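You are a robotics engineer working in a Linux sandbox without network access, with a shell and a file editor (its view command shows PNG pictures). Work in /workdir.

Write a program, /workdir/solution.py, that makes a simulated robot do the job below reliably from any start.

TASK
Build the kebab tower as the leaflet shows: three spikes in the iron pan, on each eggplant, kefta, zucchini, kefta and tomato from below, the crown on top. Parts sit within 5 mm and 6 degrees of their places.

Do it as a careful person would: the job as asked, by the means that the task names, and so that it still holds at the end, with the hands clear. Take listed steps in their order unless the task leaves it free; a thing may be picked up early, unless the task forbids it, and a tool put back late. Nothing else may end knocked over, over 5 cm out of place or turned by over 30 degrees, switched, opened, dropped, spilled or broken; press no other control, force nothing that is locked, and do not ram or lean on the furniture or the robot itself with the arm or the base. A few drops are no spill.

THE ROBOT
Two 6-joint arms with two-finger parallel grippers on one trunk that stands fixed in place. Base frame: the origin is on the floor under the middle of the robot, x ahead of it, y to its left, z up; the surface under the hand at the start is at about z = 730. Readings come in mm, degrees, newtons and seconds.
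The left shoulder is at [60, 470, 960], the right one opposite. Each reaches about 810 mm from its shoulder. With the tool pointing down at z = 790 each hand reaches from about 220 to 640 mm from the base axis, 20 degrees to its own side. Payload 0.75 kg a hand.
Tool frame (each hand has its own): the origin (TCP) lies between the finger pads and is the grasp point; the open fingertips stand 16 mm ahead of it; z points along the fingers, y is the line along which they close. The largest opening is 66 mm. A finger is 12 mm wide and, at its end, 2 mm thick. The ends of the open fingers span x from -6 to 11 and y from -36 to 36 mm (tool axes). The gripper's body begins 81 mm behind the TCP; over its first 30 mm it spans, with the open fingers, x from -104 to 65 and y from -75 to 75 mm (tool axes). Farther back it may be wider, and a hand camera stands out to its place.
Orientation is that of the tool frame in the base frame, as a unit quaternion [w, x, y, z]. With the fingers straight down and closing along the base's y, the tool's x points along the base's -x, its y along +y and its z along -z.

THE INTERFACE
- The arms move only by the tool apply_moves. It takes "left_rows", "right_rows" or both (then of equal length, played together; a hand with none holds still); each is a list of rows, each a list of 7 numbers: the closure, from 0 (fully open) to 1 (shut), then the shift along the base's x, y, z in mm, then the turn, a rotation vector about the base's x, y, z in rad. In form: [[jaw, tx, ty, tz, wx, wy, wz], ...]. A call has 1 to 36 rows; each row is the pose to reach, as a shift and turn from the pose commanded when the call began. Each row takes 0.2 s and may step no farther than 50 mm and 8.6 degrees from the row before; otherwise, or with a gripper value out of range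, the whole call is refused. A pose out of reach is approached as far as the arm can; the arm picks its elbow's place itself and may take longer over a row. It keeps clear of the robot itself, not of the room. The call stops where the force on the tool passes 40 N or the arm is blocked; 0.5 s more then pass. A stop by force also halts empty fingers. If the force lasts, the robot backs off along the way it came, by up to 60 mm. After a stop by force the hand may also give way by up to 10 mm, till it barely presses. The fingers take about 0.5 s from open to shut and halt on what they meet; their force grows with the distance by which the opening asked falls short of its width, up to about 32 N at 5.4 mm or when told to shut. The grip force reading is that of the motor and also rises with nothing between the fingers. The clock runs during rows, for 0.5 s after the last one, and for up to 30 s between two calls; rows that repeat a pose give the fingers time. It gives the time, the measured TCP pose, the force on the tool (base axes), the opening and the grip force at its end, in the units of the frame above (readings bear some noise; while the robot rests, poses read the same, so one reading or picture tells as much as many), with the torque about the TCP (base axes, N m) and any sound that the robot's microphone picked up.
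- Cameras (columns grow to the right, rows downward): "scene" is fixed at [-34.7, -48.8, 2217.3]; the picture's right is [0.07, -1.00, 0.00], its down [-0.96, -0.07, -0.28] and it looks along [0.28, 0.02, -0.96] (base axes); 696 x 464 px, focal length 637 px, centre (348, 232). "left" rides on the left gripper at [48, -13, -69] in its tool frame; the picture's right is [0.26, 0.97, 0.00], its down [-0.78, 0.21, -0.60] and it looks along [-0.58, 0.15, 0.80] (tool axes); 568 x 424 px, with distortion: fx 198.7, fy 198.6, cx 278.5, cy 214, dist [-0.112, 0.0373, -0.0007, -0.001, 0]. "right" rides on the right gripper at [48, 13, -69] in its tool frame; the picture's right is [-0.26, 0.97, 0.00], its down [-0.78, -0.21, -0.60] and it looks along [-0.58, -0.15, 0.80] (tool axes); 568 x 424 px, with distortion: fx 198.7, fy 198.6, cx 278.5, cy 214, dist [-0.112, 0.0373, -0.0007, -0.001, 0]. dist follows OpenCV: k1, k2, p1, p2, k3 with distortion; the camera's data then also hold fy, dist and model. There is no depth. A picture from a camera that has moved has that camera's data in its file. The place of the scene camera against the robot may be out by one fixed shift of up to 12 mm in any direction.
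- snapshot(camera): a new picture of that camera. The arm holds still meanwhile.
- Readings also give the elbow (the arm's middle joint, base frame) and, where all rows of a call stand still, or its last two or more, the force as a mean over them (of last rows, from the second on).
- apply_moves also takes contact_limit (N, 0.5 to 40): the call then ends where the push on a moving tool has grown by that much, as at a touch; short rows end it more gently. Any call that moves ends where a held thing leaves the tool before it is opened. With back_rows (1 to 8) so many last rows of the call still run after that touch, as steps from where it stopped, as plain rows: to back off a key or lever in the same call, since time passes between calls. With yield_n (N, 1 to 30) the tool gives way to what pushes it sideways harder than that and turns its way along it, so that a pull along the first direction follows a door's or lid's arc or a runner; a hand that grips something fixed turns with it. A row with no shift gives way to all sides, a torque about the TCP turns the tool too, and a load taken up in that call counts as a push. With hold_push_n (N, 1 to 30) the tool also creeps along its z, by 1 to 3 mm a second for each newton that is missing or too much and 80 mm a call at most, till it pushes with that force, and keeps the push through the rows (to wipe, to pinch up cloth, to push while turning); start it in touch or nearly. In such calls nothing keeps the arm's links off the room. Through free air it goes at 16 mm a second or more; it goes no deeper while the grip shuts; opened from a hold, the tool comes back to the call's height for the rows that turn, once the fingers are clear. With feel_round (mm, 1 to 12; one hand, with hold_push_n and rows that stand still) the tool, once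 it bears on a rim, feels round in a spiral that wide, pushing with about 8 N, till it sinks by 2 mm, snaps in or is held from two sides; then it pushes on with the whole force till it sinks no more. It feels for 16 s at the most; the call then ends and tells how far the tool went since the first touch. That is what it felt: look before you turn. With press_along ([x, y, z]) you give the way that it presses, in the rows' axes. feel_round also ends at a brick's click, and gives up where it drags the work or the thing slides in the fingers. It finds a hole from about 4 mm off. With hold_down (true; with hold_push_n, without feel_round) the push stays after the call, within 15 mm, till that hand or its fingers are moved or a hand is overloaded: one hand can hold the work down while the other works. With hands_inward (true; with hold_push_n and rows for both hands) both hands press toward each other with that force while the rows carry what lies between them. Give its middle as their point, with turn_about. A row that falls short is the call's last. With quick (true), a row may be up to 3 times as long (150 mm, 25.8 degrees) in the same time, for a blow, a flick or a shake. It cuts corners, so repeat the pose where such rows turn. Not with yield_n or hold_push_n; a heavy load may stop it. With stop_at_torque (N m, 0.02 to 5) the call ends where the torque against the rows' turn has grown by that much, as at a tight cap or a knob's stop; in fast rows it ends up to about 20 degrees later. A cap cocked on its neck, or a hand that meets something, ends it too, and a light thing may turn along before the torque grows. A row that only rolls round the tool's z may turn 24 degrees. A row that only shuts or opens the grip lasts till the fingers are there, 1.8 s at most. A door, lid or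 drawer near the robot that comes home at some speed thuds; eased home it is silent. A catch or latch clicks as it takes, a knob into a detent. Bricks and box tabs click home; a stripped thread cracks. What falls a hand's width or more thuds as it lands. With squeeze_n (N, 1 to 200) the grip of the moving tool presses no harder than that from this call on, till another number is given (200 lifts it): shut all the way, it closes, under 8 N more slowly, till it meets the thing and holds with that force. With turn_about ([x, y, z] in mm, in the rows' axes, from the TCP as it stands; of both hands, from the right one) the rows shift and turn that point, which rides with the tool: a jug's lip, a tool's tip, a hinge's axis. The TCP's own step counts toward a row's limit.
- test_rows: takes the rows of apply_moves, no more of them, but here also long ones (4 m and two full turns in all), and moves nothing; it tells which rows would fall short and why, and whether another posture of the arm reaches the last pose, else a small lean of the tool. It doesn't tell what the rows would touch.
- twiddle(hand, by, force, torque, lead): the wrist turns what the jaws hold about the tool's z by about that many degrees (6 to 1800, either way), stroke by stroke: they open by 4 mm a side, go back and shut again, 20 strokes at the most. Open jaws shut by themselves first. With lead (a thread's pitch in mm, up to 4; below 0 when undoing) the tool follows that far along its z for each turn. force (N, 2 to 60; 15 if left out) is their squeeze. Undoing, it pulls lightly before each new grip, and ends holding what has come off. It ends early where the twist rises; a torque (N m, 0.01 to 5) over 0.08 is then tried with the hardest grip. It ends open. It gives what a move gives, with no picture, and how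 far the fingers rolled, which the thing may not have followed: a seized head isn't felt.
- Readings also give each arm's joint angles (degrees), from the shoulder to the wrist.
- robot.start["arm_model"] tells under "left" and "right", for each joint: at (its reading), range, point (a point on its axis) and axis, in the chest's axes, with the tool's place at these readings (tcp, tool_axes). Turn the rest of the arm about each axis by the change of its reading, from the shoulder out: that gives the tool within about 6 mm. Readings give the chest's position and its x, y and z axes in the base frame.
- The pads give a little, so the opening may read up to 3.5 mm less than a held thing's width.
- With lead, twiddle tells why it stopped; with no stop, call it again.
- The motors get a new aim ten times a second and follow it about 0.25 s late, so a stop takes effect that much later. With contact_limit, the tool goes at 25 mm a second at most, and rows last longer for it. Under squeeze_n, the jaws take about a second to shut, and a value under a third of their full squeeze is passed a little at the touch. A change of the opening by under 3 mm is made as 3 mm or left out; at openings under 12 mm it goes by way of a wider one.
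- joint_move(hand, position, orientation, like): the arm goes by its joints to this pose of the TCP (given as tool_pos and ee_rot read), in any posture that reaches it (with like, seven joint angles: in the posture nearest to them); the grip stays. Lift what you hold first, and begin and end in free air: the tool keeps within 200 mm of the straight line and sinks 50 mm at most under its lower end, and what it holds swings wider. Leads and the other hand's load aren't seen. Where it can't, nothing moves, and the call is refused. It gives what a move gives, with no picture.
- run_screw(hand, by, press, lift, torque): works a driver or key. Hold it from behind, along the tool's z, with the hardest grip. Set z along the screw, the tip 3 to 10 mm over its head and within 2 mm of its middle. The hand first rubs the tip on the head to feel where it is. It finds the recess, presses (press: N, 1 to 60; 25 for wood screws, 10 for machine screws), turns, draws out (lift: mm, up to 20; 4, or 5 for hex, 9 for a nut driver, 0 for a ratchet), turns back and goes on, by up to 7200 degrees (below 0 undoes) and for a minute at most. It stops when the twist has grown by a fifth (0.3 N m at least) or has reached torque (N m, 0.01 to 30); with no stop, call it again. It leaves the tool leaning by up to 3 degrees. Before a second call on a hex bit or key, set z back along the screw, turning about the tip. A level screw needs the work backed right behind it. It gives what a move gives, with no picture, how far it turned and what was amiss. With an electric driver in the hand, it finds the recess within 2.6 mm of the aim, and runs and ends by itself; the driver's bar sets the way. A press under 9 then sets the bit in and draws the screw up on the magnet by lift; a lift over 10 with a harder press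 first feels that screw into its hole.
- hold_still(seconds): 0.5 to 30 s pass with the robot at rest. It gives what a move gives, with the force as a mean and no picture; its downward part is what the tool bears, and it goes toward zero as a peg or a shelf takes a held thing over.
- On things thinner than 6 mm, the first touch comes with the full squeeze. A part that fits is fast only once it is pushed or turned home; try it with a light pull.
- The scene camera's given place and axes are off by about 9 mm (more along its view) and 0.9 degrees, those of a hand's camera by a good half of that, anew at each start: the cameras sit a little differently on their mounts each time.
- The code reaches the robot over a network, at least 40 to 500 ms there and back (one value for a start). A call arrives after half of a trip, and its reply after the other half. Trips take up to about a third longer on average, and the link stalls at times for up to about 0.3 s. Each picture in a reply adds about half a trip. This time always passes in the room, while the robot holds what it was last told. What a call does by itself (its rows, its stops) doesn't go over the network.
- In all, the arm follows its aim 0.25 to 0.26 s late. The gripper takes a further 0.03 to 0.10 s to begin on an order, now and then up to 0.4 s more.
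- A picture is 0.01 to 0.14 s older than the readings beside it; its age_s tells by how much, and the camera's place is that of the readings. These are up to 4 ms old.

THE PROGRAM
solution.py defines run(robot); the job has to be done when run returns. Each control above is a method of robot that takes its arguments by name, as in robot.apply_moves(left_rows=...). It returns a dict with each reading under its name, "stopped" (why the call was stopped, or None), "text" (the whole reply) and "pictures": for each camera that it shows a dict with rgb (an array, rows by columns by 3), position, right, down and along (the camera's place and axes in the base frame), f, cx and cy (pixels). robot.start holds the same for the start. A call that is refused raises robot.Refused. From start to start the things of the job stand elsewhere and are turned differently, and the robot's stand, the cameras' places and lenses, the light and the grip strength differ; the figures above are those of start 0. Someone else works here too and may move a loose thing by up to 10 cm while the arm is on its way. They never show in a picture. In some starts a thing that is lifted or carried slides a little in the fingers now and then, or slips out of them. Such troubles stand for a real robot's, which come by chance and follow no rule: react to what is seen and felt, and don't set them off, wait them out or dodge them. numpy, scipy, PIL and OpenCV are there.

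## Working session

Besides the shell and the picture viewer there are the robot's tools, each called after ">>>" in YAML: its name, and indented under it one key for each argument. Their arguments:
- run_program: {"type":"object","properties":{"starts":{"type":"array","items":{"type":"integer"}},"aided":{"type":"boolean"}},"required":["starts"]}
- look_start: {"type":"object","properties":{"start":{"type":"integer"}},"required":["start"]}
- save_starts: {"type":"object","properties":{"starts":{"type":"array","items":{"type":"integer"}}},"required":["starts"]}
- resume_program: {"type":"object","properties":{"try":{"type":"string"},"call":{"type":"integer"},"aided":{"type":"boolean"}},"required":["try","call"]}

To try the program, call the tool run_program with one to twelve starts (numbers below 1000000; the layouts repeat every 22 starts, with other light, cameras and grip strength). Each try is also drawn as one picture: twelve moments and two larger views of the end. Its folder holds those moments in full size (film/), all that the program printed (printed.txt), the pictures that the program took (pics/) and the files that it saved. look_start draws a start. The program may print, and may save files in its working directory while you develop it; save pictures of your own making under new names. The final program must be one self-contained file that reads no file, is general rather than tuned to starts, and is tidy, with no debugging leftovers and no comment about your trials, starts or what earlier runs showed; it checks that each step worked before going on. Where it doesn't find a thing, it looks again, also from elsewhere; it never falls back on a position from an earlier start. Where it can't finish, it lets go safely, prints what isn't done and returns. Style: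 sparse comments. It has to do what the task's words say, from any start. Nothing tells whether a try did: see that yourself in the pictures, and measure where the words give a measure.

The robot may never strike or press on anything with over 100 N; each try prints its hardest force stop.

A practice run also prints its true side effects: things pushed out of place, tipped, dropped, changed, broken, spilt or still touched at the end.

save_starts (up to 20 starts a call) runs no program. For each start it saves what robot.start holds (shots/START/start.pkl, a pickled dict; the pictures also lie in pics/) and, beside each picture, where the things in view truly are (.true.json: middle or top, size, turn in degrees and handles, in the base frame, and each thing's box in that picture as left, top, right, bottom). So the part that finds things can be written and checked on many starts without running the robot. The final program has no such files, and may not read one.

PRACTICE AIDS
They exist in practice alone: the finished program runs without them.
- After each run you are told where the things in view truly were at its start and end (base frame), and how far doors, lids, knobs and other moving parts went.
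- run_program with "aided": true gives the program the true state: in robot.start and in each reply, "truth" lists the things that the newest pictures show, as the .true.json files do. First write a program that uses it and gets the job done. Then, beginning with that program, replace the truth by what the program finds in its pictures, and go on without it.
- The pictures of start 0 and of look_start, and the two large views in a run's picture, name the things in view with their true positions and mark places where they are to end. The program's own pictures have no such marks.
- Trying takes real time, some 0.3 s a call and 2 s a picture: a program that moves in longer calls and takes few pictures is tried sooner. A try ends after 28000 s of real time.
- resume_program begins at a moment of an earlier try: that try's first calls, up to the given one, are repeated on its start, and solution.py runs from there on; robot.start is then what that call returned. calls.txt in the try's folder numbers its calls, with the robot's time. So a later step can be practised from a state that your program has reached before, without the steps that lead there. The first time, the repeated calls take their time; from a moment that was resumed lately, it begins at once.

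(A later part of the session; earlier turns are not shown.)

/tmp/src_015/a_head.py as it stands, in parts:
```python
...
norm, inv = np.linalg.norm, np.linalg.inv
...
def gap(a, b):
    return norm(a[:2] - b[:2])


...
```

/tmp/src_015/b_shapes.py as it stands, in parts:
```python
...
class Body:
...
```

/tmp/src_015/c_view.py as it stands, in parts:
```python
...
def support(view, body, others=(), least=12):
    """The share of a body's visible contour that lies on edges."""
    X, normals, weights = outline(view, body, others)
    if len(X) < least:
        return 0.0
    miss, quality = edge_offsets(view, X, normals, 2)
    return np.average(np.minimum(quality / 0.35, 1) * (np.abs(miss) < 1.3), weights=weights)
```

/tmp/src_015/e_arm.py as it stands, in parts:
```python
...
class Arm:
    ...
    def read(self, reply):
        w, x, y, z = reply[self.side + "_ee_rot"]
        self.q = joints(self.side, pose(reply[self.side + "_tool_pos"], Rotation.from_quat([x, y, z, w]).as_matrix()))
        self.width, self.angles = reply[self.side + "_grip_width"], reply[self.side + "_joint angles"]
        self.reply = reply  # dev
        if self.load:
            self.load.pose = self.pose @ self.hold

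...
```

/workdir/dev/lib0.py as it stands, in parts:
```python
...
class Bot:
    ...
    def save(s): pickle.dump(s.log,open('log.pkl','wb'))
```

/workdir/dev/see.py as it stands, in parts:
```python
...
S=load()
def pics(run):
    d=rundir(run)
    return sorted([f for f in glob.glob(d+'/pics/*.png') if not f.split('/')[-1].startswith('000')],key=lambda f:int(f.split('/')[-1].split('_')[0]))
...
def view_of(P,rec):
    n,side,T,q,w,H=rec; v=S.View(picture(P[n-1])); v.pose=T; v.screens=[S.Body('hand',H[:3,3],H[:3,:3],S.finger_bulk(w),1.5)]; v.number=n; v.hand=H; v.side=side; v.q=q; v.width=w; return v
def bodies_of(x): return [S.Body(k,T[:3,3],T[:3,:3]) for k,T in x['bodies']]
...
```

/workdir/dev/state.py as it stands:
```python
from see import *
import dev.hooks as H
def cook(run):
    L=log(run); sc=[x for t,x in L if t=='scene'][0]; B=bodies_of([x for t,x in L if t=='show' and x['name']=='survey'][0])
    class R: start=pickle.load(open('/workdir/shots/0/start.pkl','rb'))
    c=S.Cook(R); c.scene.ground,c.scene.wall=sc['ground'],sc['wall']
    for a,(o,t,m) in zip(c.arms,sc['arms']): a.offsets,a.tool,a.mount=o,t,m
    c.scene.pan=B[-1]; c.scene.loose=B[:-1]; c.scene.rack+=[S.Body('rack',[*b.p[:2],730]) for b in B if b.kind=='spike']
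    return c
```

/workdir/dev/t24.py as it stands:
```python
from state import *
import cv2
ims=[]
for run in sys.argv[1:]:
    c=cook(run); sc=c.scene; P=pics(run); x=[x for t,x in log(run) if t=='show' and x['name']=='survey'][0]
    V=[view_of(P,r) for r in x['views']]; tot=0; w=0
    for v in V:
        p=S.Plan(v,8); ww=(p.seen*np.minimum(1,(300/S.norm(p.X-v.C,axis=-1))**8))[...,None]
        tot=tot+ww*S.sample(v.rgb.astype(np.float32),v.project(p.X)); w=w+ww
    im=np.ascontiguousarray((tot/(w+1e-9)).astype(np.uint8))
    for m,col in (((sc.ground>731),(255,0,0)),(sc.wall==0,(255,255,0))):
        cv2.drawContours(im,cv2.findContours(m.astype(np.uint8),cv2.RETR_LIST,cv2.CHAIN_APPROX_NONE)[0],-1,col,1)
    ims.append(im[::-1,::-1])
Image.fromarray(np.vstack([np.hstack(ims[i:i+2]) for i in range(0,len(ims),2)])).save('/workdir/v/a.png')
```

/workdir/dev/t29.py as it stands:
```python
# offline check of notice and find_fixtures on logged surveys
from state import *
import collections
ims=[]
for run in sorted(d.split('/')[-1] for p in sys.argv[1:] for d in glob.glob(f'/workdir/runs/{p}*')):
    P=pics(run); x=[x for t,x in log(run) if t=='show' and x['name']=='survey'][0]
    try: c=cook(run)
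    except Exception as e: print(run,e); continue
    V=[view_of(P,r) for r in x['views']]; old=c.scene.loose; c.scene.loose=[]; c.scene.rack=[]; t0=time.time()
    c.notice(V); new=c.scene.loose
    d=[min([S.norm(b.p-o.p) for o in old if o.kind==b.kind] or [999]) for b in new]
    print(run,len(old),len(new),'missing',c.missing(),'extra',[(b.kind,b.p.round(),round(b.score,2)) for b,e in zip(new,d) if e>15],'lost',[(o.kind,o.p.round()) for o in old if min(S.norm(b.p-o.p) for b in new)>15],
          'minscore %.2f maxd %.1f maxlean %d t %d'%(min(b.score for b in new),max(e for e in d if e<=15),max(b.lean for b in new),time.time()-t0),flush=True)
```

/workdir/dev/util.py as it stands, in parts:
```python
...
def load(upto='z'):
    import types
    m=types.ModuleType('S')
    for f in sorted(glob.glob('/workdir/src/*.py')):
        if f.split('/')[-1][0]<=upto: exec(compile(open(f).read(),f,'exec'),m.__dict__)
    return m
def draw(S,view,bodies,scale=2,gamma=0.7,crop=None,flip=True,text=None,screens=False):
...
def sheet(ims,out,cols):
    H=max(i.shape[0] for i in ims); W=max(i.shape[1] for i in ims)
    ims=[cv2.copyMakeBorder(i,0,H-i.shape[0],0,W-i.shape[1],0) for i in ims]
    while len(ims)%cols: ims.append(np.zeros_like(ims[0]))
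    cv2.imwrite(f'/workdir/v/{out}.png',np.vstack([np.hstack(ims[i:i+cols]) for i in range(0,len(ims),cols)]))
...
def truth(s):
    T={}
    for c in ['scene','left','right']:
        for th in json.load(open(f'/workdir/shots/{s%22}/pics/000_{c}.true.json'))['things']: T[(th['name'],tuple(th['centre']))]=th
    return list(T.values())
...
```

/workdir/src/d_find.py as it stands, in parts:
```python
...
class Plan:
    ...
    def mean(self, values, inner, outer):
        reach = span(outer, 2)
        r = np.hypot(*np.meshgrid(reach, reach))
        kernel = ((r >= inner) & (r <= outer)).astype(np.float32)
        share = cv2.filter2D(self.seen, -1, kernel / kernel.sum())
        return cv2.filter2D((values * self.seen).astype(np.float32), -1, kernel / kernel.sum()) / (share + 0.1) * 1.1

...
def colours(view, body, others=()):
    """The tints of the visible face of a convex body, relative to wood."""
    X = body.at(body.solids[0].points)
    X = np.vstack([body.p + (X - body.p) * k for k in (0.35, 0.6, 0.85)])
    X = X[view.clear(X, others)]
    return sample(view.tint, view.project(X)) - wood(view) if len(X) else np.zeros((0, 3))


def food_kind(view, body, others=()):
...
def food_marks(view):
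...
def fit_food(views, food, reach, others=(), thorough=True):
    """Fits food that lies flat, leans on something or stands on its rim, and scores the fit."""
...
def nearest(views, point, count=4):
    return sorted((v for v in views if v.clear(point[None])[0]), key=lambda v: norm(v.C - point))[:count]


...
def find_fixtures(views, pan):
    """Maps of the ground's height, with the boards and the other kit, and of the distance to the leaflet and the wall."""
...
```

```bash
cd /workdir && cat /tmp/o1.txt; ls runs | grep -E '^01[345]'; for d in runs/013* runs/014* runs/015*; do echo $d $(grep -c . $d/notes.txt) $(python3 -c "
import pickle,sys
L=pickle.load(open('$d/log.pkl','rb')); print(sum(1 for t,x in L if t=='show' and x['name']=='survey'))"); done
```

```text
014_start10 19 19 missing [] extra [] lost [] minscore 0.85 maxd 2.8 maxlean 20 t 7
013_start0
013_start6
013_start7
014_start10
014_start11
014_start12
014_start13
014_start14
014_start15
014_start8
014_start9
015_start10
015_start11
015_start13
015_start15
015_start16
015_start17
015_start18
015_start19
runs/013_start0 0 0
runs/013_start6 114 1
runs/013_start7 103 1
runs/014_start10 277 4
runs/014_start11 346 8
runs/014_start12 309 1
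runs/014_start13 99 4
runs/014_start14 313 1
runs/014_start15 164 4
runs/014_start8 326 1
runs/014_start9 320 1
runs/015_start10 347 1
runs/015_start11 350 1
runs/015_start13 185 6
runs/015_start15 316 1
runs/015_start16 242 4
runs/015_start17 388 2
runs/015_start18 309 1
runs/015_start19 321 7
```

```bash
cd /workdir && python3 dev/t29.py 015 013_start6 013_start7; sleep 5; cat /tmp/o1.txt
```

```text
013_start6 19 19 missing [] extra [] lost [] minscore 0.84 maxd 6.3 maxlean 13 t 7
013_start7 19 19 missing [] extra [] lost [] minscore 0.82 maxd 1.1 maxlean 14 t 8
015_start10 19 19 missing [] extra [] lost [] minscore 0.87 maxd 1.0 maxlean 20 t 8
015_start11 19 19 missing [] extra [] lost [] minscore 0.89 maxd 1.4 maxlean 15 t 8
015_start13 19 19 missing [] extra [] lost [] minscore 0.86 maxd 1.0 maxlean 23 t 8
015_start15 19 19 missing [] extra [] lost [] minscore 0.82 maxd 1.3 maxlean 3 t 8
015_start16 18 18 missing ['tomato'] extra [] lost [] minscore 0.84 maxd 1.8 maxlean 16 t 10
015_start17 19 19 missing [] extra [] lost [] minscore 0.84 maxd 2.7 maxlean 19 t 8
015_start18 19 19 missing [] extra [] lost [] minscore 0.85 maxd 1.4 maxlean 22 t 7
015_start19 18 18 missing ['tomato'] extra [] lost [] minscore 0.86 maxd 1.5 maxlean 12 t 13
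014_start10 19 19 missing [] extra [] lost [] minscore 0.85 maxd 2.8 maxlean 20 t 7
014_start11 19 19 missing [] extra [] lost [] minscore 0.88 maxd 1.4 maxlean 17 t 8
014_start12 19 19 missing [] extra [] lost [] minscore 0.87 maxd 1.2 maxlean 18 t 7
014_start13 19 19 missing [] extra [] lost [] minscore 0.86 maxd 1.6 maxlean 24 t 8
014_start14 19 19 missing [] extra [] lost [] minscore 0.85 maxd 1.0 maxlean 6 t 8
014_start15 19 19 missing [] extra [] lost [] minscore 0.86 maxd 1.3 maxlean 2 t 8
014_start8 19 19 missing [] extra [] lost [] minscore 0.83 maxd 1.4 maxlean 21 t 8
014_start9 19 19 missing [] extra [] lost [] minscore 0.85 maxd 1.1 maxlean 10 t 8
```

```bash
cd /workdir && grep -n "found tomato" runs/015_start16/notes.txt | head -5; grep -n "found tomato" runs/015_start19/notes.txt | head -5; cat > dev/t30.py <<'EOF'
from state import *
run=sys.argv[1]; p=np.array(list(map(float,sys.argv[2:5]))); kind=sys.argv[5]
P=pics(run); x=[x for t,x in log(run) if t=='show' and x['name']=='survey'][0]; c=cook(run)
V=[view_of(P,r) for r in x['views']]; ims=[]
for v in S.nearest(V,p,8):
    b=S.fit_food([v],S.Body(kind,p),10,c.scene.loose); marks=[(k,round(S.gap(X,p))) for k,X in S.food_marks(v) if S.gap(X,p)<30]
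    print(v.number,round(S.norm(v.C-p)),marks,b.p,round(b.score,2),S.food_kind(v,b),np.median(S.colours(v,b),0))
    ims.append(draw(S,v,[b],3,.7,crop=(p,50),text=f'p{v.number}'))
sheet(ims,'a',4)
EOF
```

```text
14:[c34 p14 30s] found tomato [499.82 247.11 749.86] lean 1.63 score 1.0
17:[c34 p14 30s] found tomato [569.3   19.15 745.02] lean 2.24 score 1.0
215:[c370 p157 135s] found tomato [420.13 120.88 750.77] lean 2.02 score 1.0
219:[c370 p157 135s] found tomato [ 481.77 -200.11  752.37] lean 2.44 score 1.0
224:[c402 p171 158s] found tomato [ 481.28 -199.57  751.44] lean 2.22 score 1.0
9:[c34 p14 30s] found tomato [416.21 245.08 752.43] lean 7.01 score 1.0
12:[c34 p14 30s] found tomato [508.45 317.19 746.23] lean 2.08 score 1.0
256:[c425 p187 105s] found tomato [414.33 247.41 752.4 ] lean 5.63 score 1.0
257:[c425 p187 105s] found tomato [508.86 317.02 744.77] lean 2.74 score 1.0
277:[c478 p210 125s] found tomato [415.46 248.16 751.79] lean 2.75 score 1.0
```

```bash
cd /workdir && sed -n 1,26p runs/015_start19/notes.txt | cut -c1-150; echo; sed -n 1,26p runs/015_start16/notes.txt | cut -c1-150; python3 - <<'EOF'
import sys; sys.path.insert(0,'dev')
from util import *
for s in (16,19): print([(t['name'][:12],t['centre']) for t in truth(s) if 'tom' in t['name']])
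EOF
```

```text
[c34 p14 13s] calibration 84 sightings 84 used 15 marks 0.21
[c34 p14 18s] calibration 86 sightings 86 used 15 marks 0.15
[c34 p14 18s] errors [[ 0.64 -0.13  0.14 -0.6   1.    1.79 -1.02  0.12 -1.5   0.16 -0.34  0.02]
 [ 0.18 -0.28  0.53  0.99 -2.04  2.8  -1.14  0.1  -1.24 -0.19 -0.34  0.03]]
[c34 p14 19s] found pan [480.1  -85.7  730.07] 0.34
[c34 p14 30s] found eggplant [322.69  77.59 748.21] lean 3.37 score 0.99
[c34 p14 30s] found eggplant [289.01 153.88 745.33] lean 12.2 score 0.93
[c34 p14 30s] found kefta [ 453.25 -290.35  749.38] lean 1.17 score 0.99
[c34 p14 30s] found tomato [416.21 245.08 752.43] lean 7.01 score 1.0
[c34 p14 30s] found kefta [ 279.08 -342.86  743.34] lean 3.08 score 1.0
[c34 p14 30s] found zucchini [320.69 -44.59 739.61] lean 0.47 score 0.99
[c34 p14 30s] found tomato [508.45 317.19 746.23] lean 2.08 score 1.0
[c34 p14 30s] found zucchini [496.69  59.21 747.92] lean 0.41 score 0.99
[c34 p14 30s] found kefta [ 450.32 -221.57  750.33] lean 1.81 score 0.99
[c34 p14 30s] found kefta [ 344.83 -541.61  743.61] lean 0.33 score 0.98
[c34 p14 30s] found kefta [ 447.32 -537.65  741.85] lean 0.94 score 1.0
[c34 p14 30s] found eggplant [622.62 244.55 741.81] lean 1.7 score 0.98
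[c34 p14 30s] found zucchini [603.07 109.75 740.49] lean 0.45 score 0.99
[c34 p14 30s] found kefta [ 622.64 -113.43  742.1 ] lean 0.73 score 1.0
[c34 p14 30s] found spike [ 590.2  -382.37  733.92] lean 0.13 score 0.92
[c34 p14 30s] found spike [ 606.71 -273.02  733.43] lean 0.52 score 0.91
[c34 p14 30s] found spike [ 598.64 -328.21  733.68] lean 0.17 score 0.91
[c34 p14 30s] found crown [ 644.52 -564.12  729.39] lean 0.34 score 0.89
[c66 p28 42s] RELAY 1 [ 622.64 -113.43  742.1 ] [420. 100. 750.] 14.51
[c66 p28 42s]   pick right heading 5.98 tilt 35.0 rise 1.58
[c68 p29 43s]   confirm kefta [2.1  0.96 0.01] lean 1.09 score 0.9

[c34 p14 12s] calibration 85 sightings 84 used 15 marks 0.19
[c34 p14 18s] calibration 88 sightings 87 used 15 marks 0.16
[c34 p14 18s] errors [[-1.2   0.19 -0.21  1.92 -3.27 -2.   -1.13 -0.34 -0.61  0.08 -0.46 -0.02]
 [-0.89  0.07 -0.12  0.64  0.27 -3.69 -1.66  0.77 -1.17 -0.06 -0.33 -0.03]]
[c34 p14 19s] found pan [410.25 -31.15 730.17] 33.31
[c34 p14 30s] found zucchini [510.81 388.67 739.82] lean 0.95 score 0.99
[c34 p14 30s] found kefta [ 395.68 -375.48  751.08] lean 1.19 score 1.0
[c34 p14 30s] found eggplant [482.31 154.36 748.22] lean 2.34 score 0.96
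[c34 p14 30s] found kefta [ 428.3  -291.78  750.46] lean 3.87 score 1.0
[c34 p14 30s] found eggplant [359.91 124.21 746.63] lean 16.86 score 0.97
[c34 p14 30s] found zucchini [373.79 244.72 746.89] lean 2.01 score 0.97
[c34 p14 30s] found kefta [ 335.36 -174.67  745.02] lean 14.17 score 0.99
[c34 p14 30s] found kefta [ 349.63 -498.37  742.05] lean 2.1 score 1.0
[c34 p14 30s] found tomato [499.82 247.11 749.86] lean 1.63 score 1.0
[c34 p14 30s] found kefta [ 577.68 -339.11  742.98] lean 1.9 score 1.0
[c34 p14 30s] found eggplant [572.88 310.93 747.49] lean 2.0 score 0.99
[c34 p14 30s] found tomato [569.3   19.15 745.02] lean 2.24 score 1.0
[c34 p14 30s] found zucchini [682.52 174.77 740.42] lean 0.35 score 0.99
[c34 p14 30s] found kefta [ 695.56 -276.53  743.13] lean 3.95 score 0.96
[c34 p14 30s] found spike [ 578.59 -139.04  734.28] lean 0.33 score 0.94
[c34 p14 30s] found spike [ 584.81 -193.9   734.14] lean 0.07 score 0.87
[c34 p14 30s] found spike [ 590.71 -248.9   734.22] lean 0.25 score 0.81
[c34 p14 30s] found crown [ 683.36 -441.78  729.94] lean 0.26 score 0.84
[c66 p28 48s] RELAY 0 [499.82 247.11 749.86] [420. 120. 753.] 43.42
[c66 p28 48s]   pick left heading 0.45 tilt 45.0 rise 2.18
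[c69 p29 48s]   confirm tomato [-2.06  0.27  3.19] lean 0.7 score 1.0
[]
[]
```

```bash
cd /workdir && python3 - <<'EOF'
import re
s=open('dev/t24.py').read()
s=s.replace("V=[view_of(P,r) for r in x['views']]; tot=0; w=0","V=[view_of(P,r) for r in x['views']]; tot=0; w=0; sc.ground,sc.wall=S.find_fixtures(V,sc.pan)")
open('dev/t24.py','w').write(s)
EOF
python3 dev/t24.py 015_start16 015_start19 015_start17 015_start18; python3 dev/t30.py 015_start16 481.5 -200 752 tomato; cp v/a.png v/b.png;  python3 dev/t24.py 015_start16 015_start19 015_start17 015_start18
```

```text
12 307 [] [ 484.32 -188.08  755.32] 0.52 eggplant [-0.47 -0.62 -0.2 ]
9 328 [] [ 491.76 -207.98  752.21] 0.39 eggplant [-0.41 -0.59 -0.08]
10 340 [] [ 489.71 -201.56  751.52] 0.52 eggplant [-0.4  -0.57 -0.13]
11 356 [] [ 485.46 -190.29  751.54] 0.47 eggplant [-0.46 -0.6  -0.35]
14 368 [] [ 483.62 -215.68  749.83] 0.36 eggplant [-0.4  -0.58 -0.02]
5 410 [] [ 484.6  -186.22  751.01] 0.43 eggplant [-0.51 -0.62 -0.34]
4 455 [] [ 486.17 -186.78  750.18] 0.44 eggplant [-0.51 -0.62 -0.35]
3 582 [] [ 484.06 -193.07  752.72] 0.41 eggplant [-0.51 -0.63 -0.31]
```

View /workdir/v/a.png

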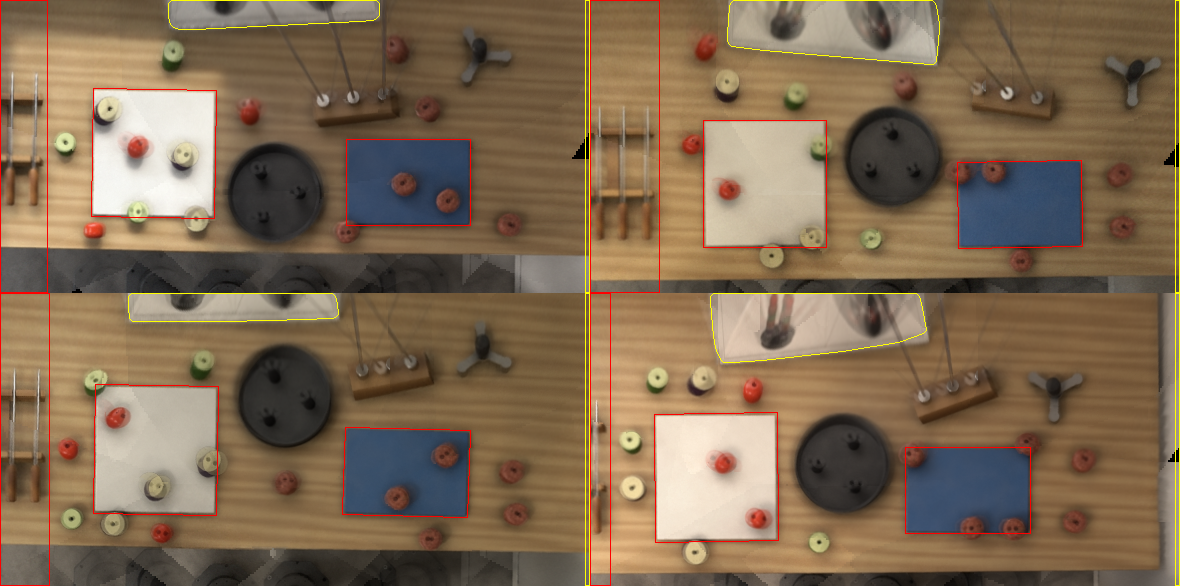

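```bash
cd /workdir && python3 dev/t30.py 015_start16 338 333 745 tomato; cp v/a.png v/b.png; python3 dev/t30.py 015_start19 703 288 745 tomato; python3 -c "
from PIL import Image
a,b=Image.open('/workdir/v/b.png'),Image.open('/workdir/v/a.png'); c=Image.new('RGB',(1200,600)); c.paste(a.crop((0,0,1200,300)),(0,0)); c.paste(b.crop((0,0,1200,300)),(0,300)); c.save('/workdir/v/a.png')"
```

```text
3 292 [('tomato', 5)] [338.   330.92 747.96] 1.0 None [ 0.94  0.19 -0.03]
1 303 [('tomato', 7)] [339.12 331.25 747.55] 1.0 None [ 0.89  0.15 -0.43]
7 400 [('tomato', 8)] [698.16 289.17 744.24] 1.0 None [ 0.7  -0.04 -0.29]
5 493 [('kefta', 26), ('tomato', 8)] [700.22 293.39 744.28] 1.0 None [ 0.72  0.07 -0.46]
4 543 [('kefta', 25), ('tomato', 12)] [699.41 290.56 745.  ] 1.0 None [ 0.74  0.06 -0.35]
11 645 [('kefta', 26), ('tomato', 8)] [695.99 290.95 744.97] 0.93 None [ 0.71  0.08 -0.64]
13 666 [('kefta', 29), ('tomato', 8)] [695.83 289.83 744.87] 1.0 None [ 0.69  0.11 -0.81]
10 753 [('tomato', 7)] [699.97 296.52 744.51] 1.0 None [ 0.75  0.08 -0.61]
```

View /workdir/v/a.png

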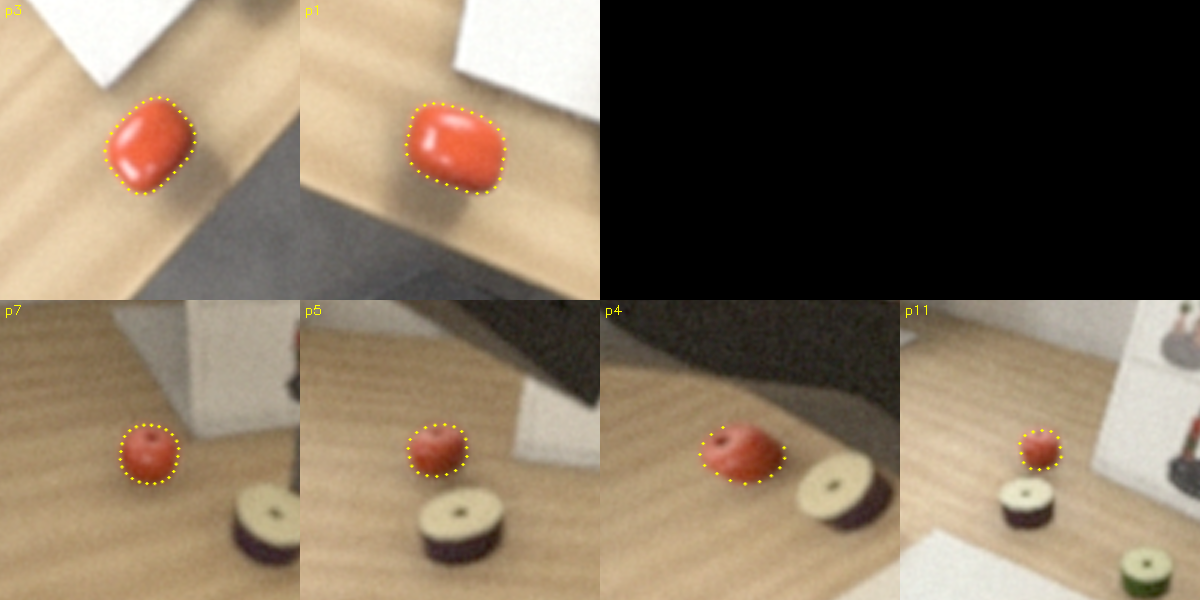

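```bash
cd /workdir && cat > dev/t31.py <<'EOF'
from state import *
res=[]
for run in sorted(d.split('/')[-1] for p in sys.argv[1:] for d in glob.glob(f'/workdir/runs/{p}*')):
    P=pics(run); L=[x for t,x in log(run) if t=='show']; first=True
    for x in L:
        B=bodies_of(x)
        if x['name']=='survey':
            if not first: continue
            first=False
        elif x['name'] not in('confirm','placed'): continue
        elif B[0].kind not in S.FOOD: continue
        for r in x['views']:
            v=view_of(P,r)
            for b in (B if x['name']=='survey' else B[:1]):
                if b.kind in S.FOOD and S.norm(b.p-v.C)<480:
                    t=S.colours(v,b,[o for o in B if o is not b])
                    if len(t)>=20 and S.support(v,b,B)>0.7: res.append((run,v.number,x['name'],b.kind,S.food_kind(v,b,[o for o in B if o is not b]),t))
pickle.dump(res,open('/tmp/res31_%s.pkl'%sys.argv[1],'wb'))
EOF
(python3 dev/t31.py 014 013_start6 013_start7 &) ; python3 dev/t31.py 015; sleep 20; cat > /tmp/p31.py <<'EOF'
import pickle,numpy as np,collections,cv2
np.set_printoptions(precision=2,suppress=True,linewidth=200)
R=pickle.load(open('/tmp/res31_014.pkl','rb'))+pickle.load(open('/tmp/res31_015.pkl','rb'))
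print(collections.Counter((r[2],r[3],r[4]) for r in R))
col={'eggplant':(255,0,255),'zucchini':(0,200,0),'kefta':(255,100,0),'tomato':(0,0,255)}
im=np.full((600,1200,3),255,np.uint8)
for r in R:
    t=r[5]; red,yel=np.median(t[:,:2],0); g=np.mean(t[:,1]-t[:,0])/2
    cv2.circle(im,(int(200+red*280),int(300-yel*280)),1 if r[3]==r[4] else 3,col[r[3]],-1)
    cv2.circle(im,(int(800+red*280),int(200-g*450)),1 if r[3]==r[4] else 3,col[r[3]],-1)
for x in np.arange(-.6,1.4,.2):
    for o in (200,800): cv2.putText(im,'%.1f'%x,(int(o+x*280)-10,595),0,.35,0)
for y in np.arange(-.8,1,.2): cv2.putText(im,'%.1f'%y,(0,int(300-y*280)),0,.35,0); cv2.putText(im,'%.1f'%y,(600,int(200-y*450)),0,.35,0)
cv2.imwrite('/workdir/v/a.png',im)
for k in col:
    T=np.array([[*np.median(r[5],0),np.mean(r[5][:,1]-r[5][:,0])/2,np.percentile(r[5][:,0],75)] for r in R if r[3]==k]); print(k,len(T)); print(np.percentile(T,[0,1,50,99,100],axis=0).T)
EOF
python3 /tmp/p31.py
```

```text
Counter({('survey', 'kefta', 'kefta'): 371, ('survey', 'zucchini', 'zucchini'): 253, ('survey', 'eggplant', 'eggplant'): 226, ('survey', 'tomato', 'tomato'): 179, ('confirm', 'kefta', 'kefta'): 174, ('placed', 'kefta', 'kefta'): 105, ('confirm', 'zucchini', 'zucchini'): 92, ('confirm', 'eggplant', 'eggplant'): 85, ('placed', 'zucchini', 'zucchini'): 75, ('placed', 'eggplant', 'eggplant'): 71, ('confirm', 'tomato', 'tomato'): 58, ('placed', 'tomato', 'tomato'): 43, ('survey', 'tomato', None): 40, ('confirm', 'tomato', None): 19, ('placed', 'tomato', None): 11, ('survey', 'kefta', 'eggplant'): 10, ('placed', 'kefta', 'eggplant'): 6, ('confirm', 'kefta', 'eggplant'): 4})
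eggplant 382
[[-0.24 -0.17 -0.13  0.1   0.16]
 [-0.41 -0.31 -0.05  0.01  0.02]
 [-1.56 -1.05  0.38  0.91  1.63]
 [-0.18 -0.13  0.    0.06  0.07]
 [-0.23 -0.16 -0.12  0.17  0.21]]
zucchini 420
[[-0.42 -0.38 -0.21 -0.17 -0.15]
 [-0.11 -0.09  0.02  0.28  0.47]
 [-1.28 -0.69  0.36  0.88  0.9 ]
 [ 0.09  0.1   0.15  0.3   0.37]
 [-0.36 -0.27 -0.21 -0.16 -0.14]]
kefta 670
[[ 0.12  0.14  0.31  0.37  0.37]
 [-0.23 -0.21 -0.11 -0.02  0.05]
 [-1.24 -0.79 -0.3   0.01  1.  ]
 [-0.24 -0.23 -0.21 -0.14 -0.14]
 [ 0.19  0.26  0.34  0.39  0.4 ]]
tomato 350
[[ 0.61  0.69  0.84  0.97  0.99]
 [-0.1  -0.09  0.03  0.21  0.28]
 [-1.31 -1.18 -0.47 -0.08  0.01]
 [-0.47 -0.45 -0.39 -0.31 -0.3 ]
 [ 0.75  0.77  0.9   1.03  1.05]]
```

View /workdir/v/a.png

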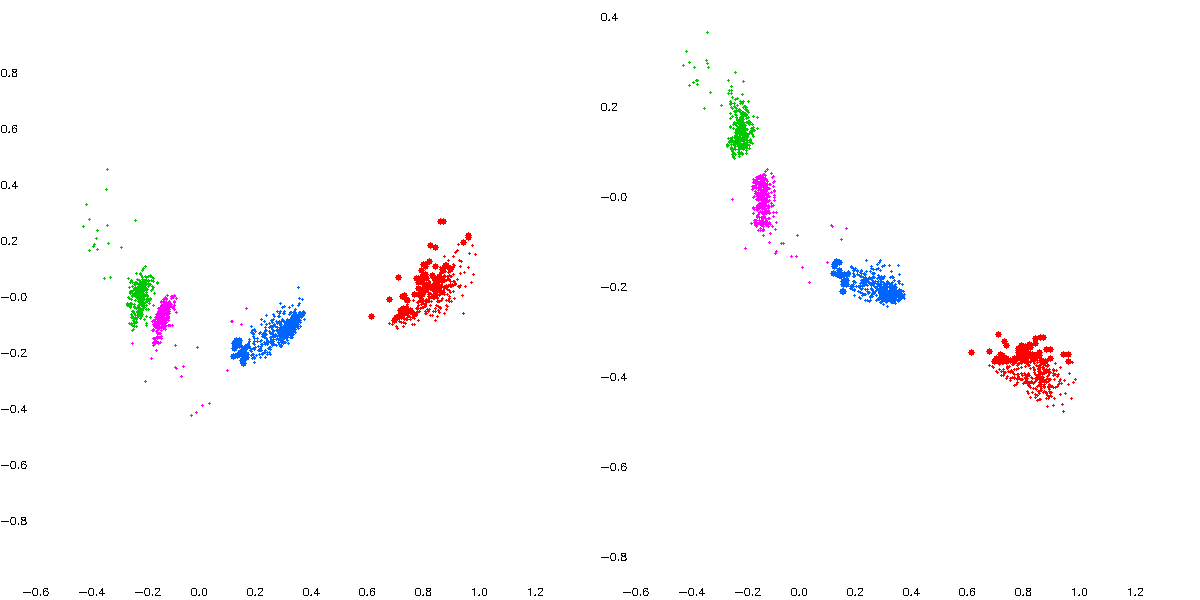

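```bash
cd /workdir && cat > /tmp/p32.py <<'EOF'
import pickle,numpy as np,collections,cv2
np.set_printoptions(precision=2,suppress=True,linewidth=200)
R=pickle.load(open('/tmp/res31_014.pkl','rb'))+pickle.load(open('/tmp/res31_015.pkl','rb'))
col={'eggplant':(255,0,255),'zucchini':(0,200,0),'kefta':(255,100,0),'tomato':(0,0,255)}
im=np.full((600,1200,3),255,np.uint8); rng=np.random.default_rng(0)
for r in R:
    for red,yel,li in r[5][rng.integers(0,len(r[5]),14)]:
        cv2.circle(im,(int(250+red*300),int(300-yel*300)),0,col[r[3]],-1)
        cv2.circle(im,(int(850+red*300),int(200-li*150)),0,col[r[3]],-1)
for x in np.arange(-.6,1.2,.2):
    for o in (250,850): cv2.putText(im,'%.1f'%x,(int(o+x*300)-10,595),0,.35,0)
for y in np.arange(-.8,1,.2): cv2.putText(im,'%.1f'%y,(0,int(300-y*300)),0,.35,0)
for y in np.arange(-2.4,1.3,.4): cv2.putText(im,'%.1f'%y,(600,int(200-y*150)),0,.35,0)
cv2.imwrite('/workdir/v/a.png',im)
def marks(t):
    red,yellow,light=t.T
    like=lambda a,b,c,d: np.exp(-((red-a)/c)**2-((yellow-b)/d)**2)
    return {"eggplant": np.maximum(like(-0.14, -0.07, 0.07, 0.12), (light<-.3) * like(0.1, -0.55, 0.22, 0.2)),
        "zucchini": np.maximum(like(-0.23, 0.0, 0.08, 0.14), (red < -0.28) * (yellow > -0.15)),
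        "kefta": like(0.33, -0.1, 0.17, 0.14),
        "tomato": np.clip((red - 0.4) / 0.2, 0, 1) * (yellow > -0.3)}
for k in col:
    M=np.array([[m.mean() for m in marks(r[5]).values()] for r in R if r[3]==k]); i=list(col).index(k)
    print(k,np.bincount(M.argmax(1),minlength=4),'own',np.percentile(M[:,i],[0,1,5,50]),'margin',np.percentile(M[:,i]-np.delete(M,i,1).max(1),[0,1,5,50]))
EOF
python3 /tmp/p32.py
```

```text
eggplant [379   1   2   0] own [0.14 0.24 0.42 0.77] margin [-0.11  0.16  0.35  0.59]
zucchini [  2 418   0   0] own [0.29 0.4  0.5  0.82] margin [-0.11  0.05  0.23  0.65]
kefta [  0   0 670   0] own [0.23 0.29 0.37 0.79] margin [0.18 0.28 0.36 0.76]
tomato [  0   0   0 350] own [0.68 0.71 0.74 0.93] margin [0.52 0.55 0.63 0.89]
```

View /workdir/v/a.png

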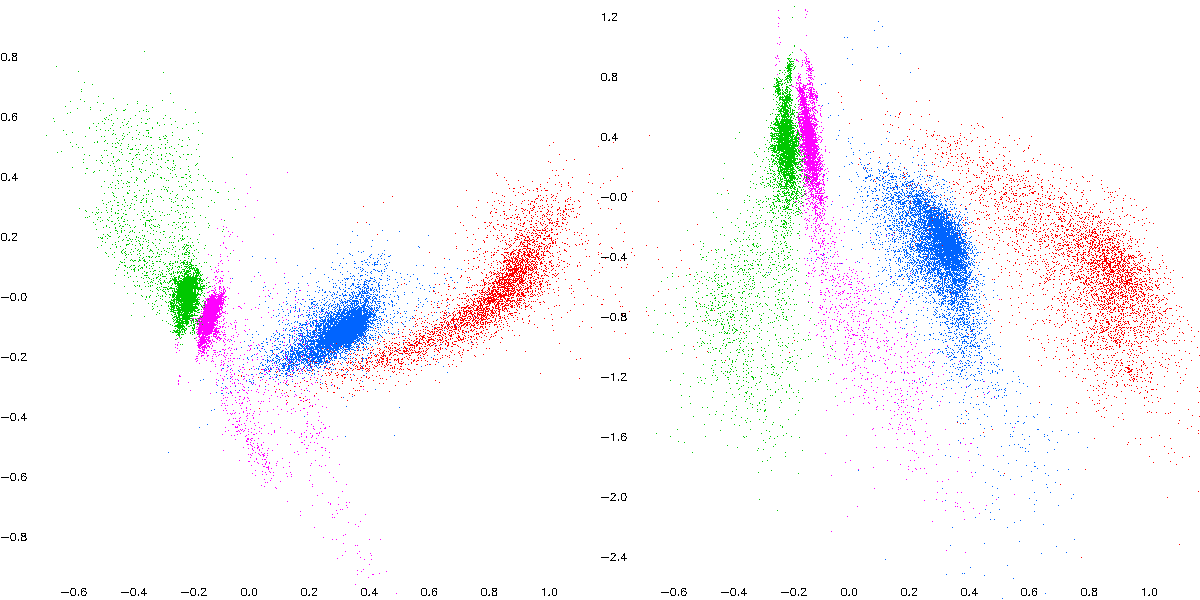

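```bash
cd /workdir && cat > /tmp/p33.py <<'EOF'
import pickle,numpy as np
np.set_printoptions(precision=2,suppress=True,linewidth=200)
R=pickle.load(open('/tmp/res31_014.pkl','rb'))+pickle.load(open('/tmp/res31_015.pkl','rb'))
K=['eggplant','zucchini','kefta','tomato']
def marks(t):
    red,yellow,light=t.T
    like=lambda a,b,c,d: np.exp(-((red-a)/c)**2-((yellow-b)/d)**2)
    return {"eggplant": np.maximum(like(-0.13, -0.08, 0.07, 0.13), (light<-.4) * like(0.1, -0.52, 0.22, 0.25)),
        "zucchini": np.maximum(like(-0.23, -0.01, 0.07, 0.14), (yellow-red > 0.25) * (red < -0.15)*(yellow>-0.15)),
        "kefta": like(0.3, -0.12, 0.19, 0.15)*(light>-1.2),
        "tomato": np.clip((red - 0.4) / 0.2, 0, 1) * (yellow > -0.3)}
for k in K:
    RR=[r for r in R if r[3]==k]; M=np.array([[m.mean() for m in marks(r[5]).values()] for r in RR]); i=K.index(k)
    print(k,np.bincount(M.argmax(1),minlength=4),'own',np.percentile(M[:,i],[0,1,5,50]),'margin',np.percentile(M[:,i]-np.delete(M,i,1).max(1),[0,1,5,50]),[(r[:3],m) for r,m in zip(RR,M) if m.argmax()!=i or m[i]<.25])
EOF
python3 /tmp/p33.py
```

```text
eggplant [381   1   0   0] own [0.14 0.3  0.49 0.77] margin [-0.15  0.25  0.41  0.64] [(('014_start14', 62, 'confirm'), array([0.14, 0.29, 0.01, 0.  ], dtype=float32)), (('015_start19', 67, 'confirm'), array([0.18, 0.01, 0.  , 0.  ], dtype=float32))]
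zucchini [  0 420   0   0] own [0.37 0.51 0.65 0.91] margin [0.07 0.25 0.38 0.79] []
kefta [  0   0 670   0] own [0.16 0.32 0.44 0.8 ] margin [0.13 0.32 0.42 0.77] [(('015_start17', 80, 'confirm'), array([0.03, 0.  , 0.16, 0.01], dtype=float32)), (('015_start18', 150, 'confirm'), array([0.01, 0.  , 0.25, 0.05], dtype=float32))]
tomato [  0   0   0 350] own [0.68 0.71 0.74 0.93] margin [0.49 0.52 0.6  0.89] []
```

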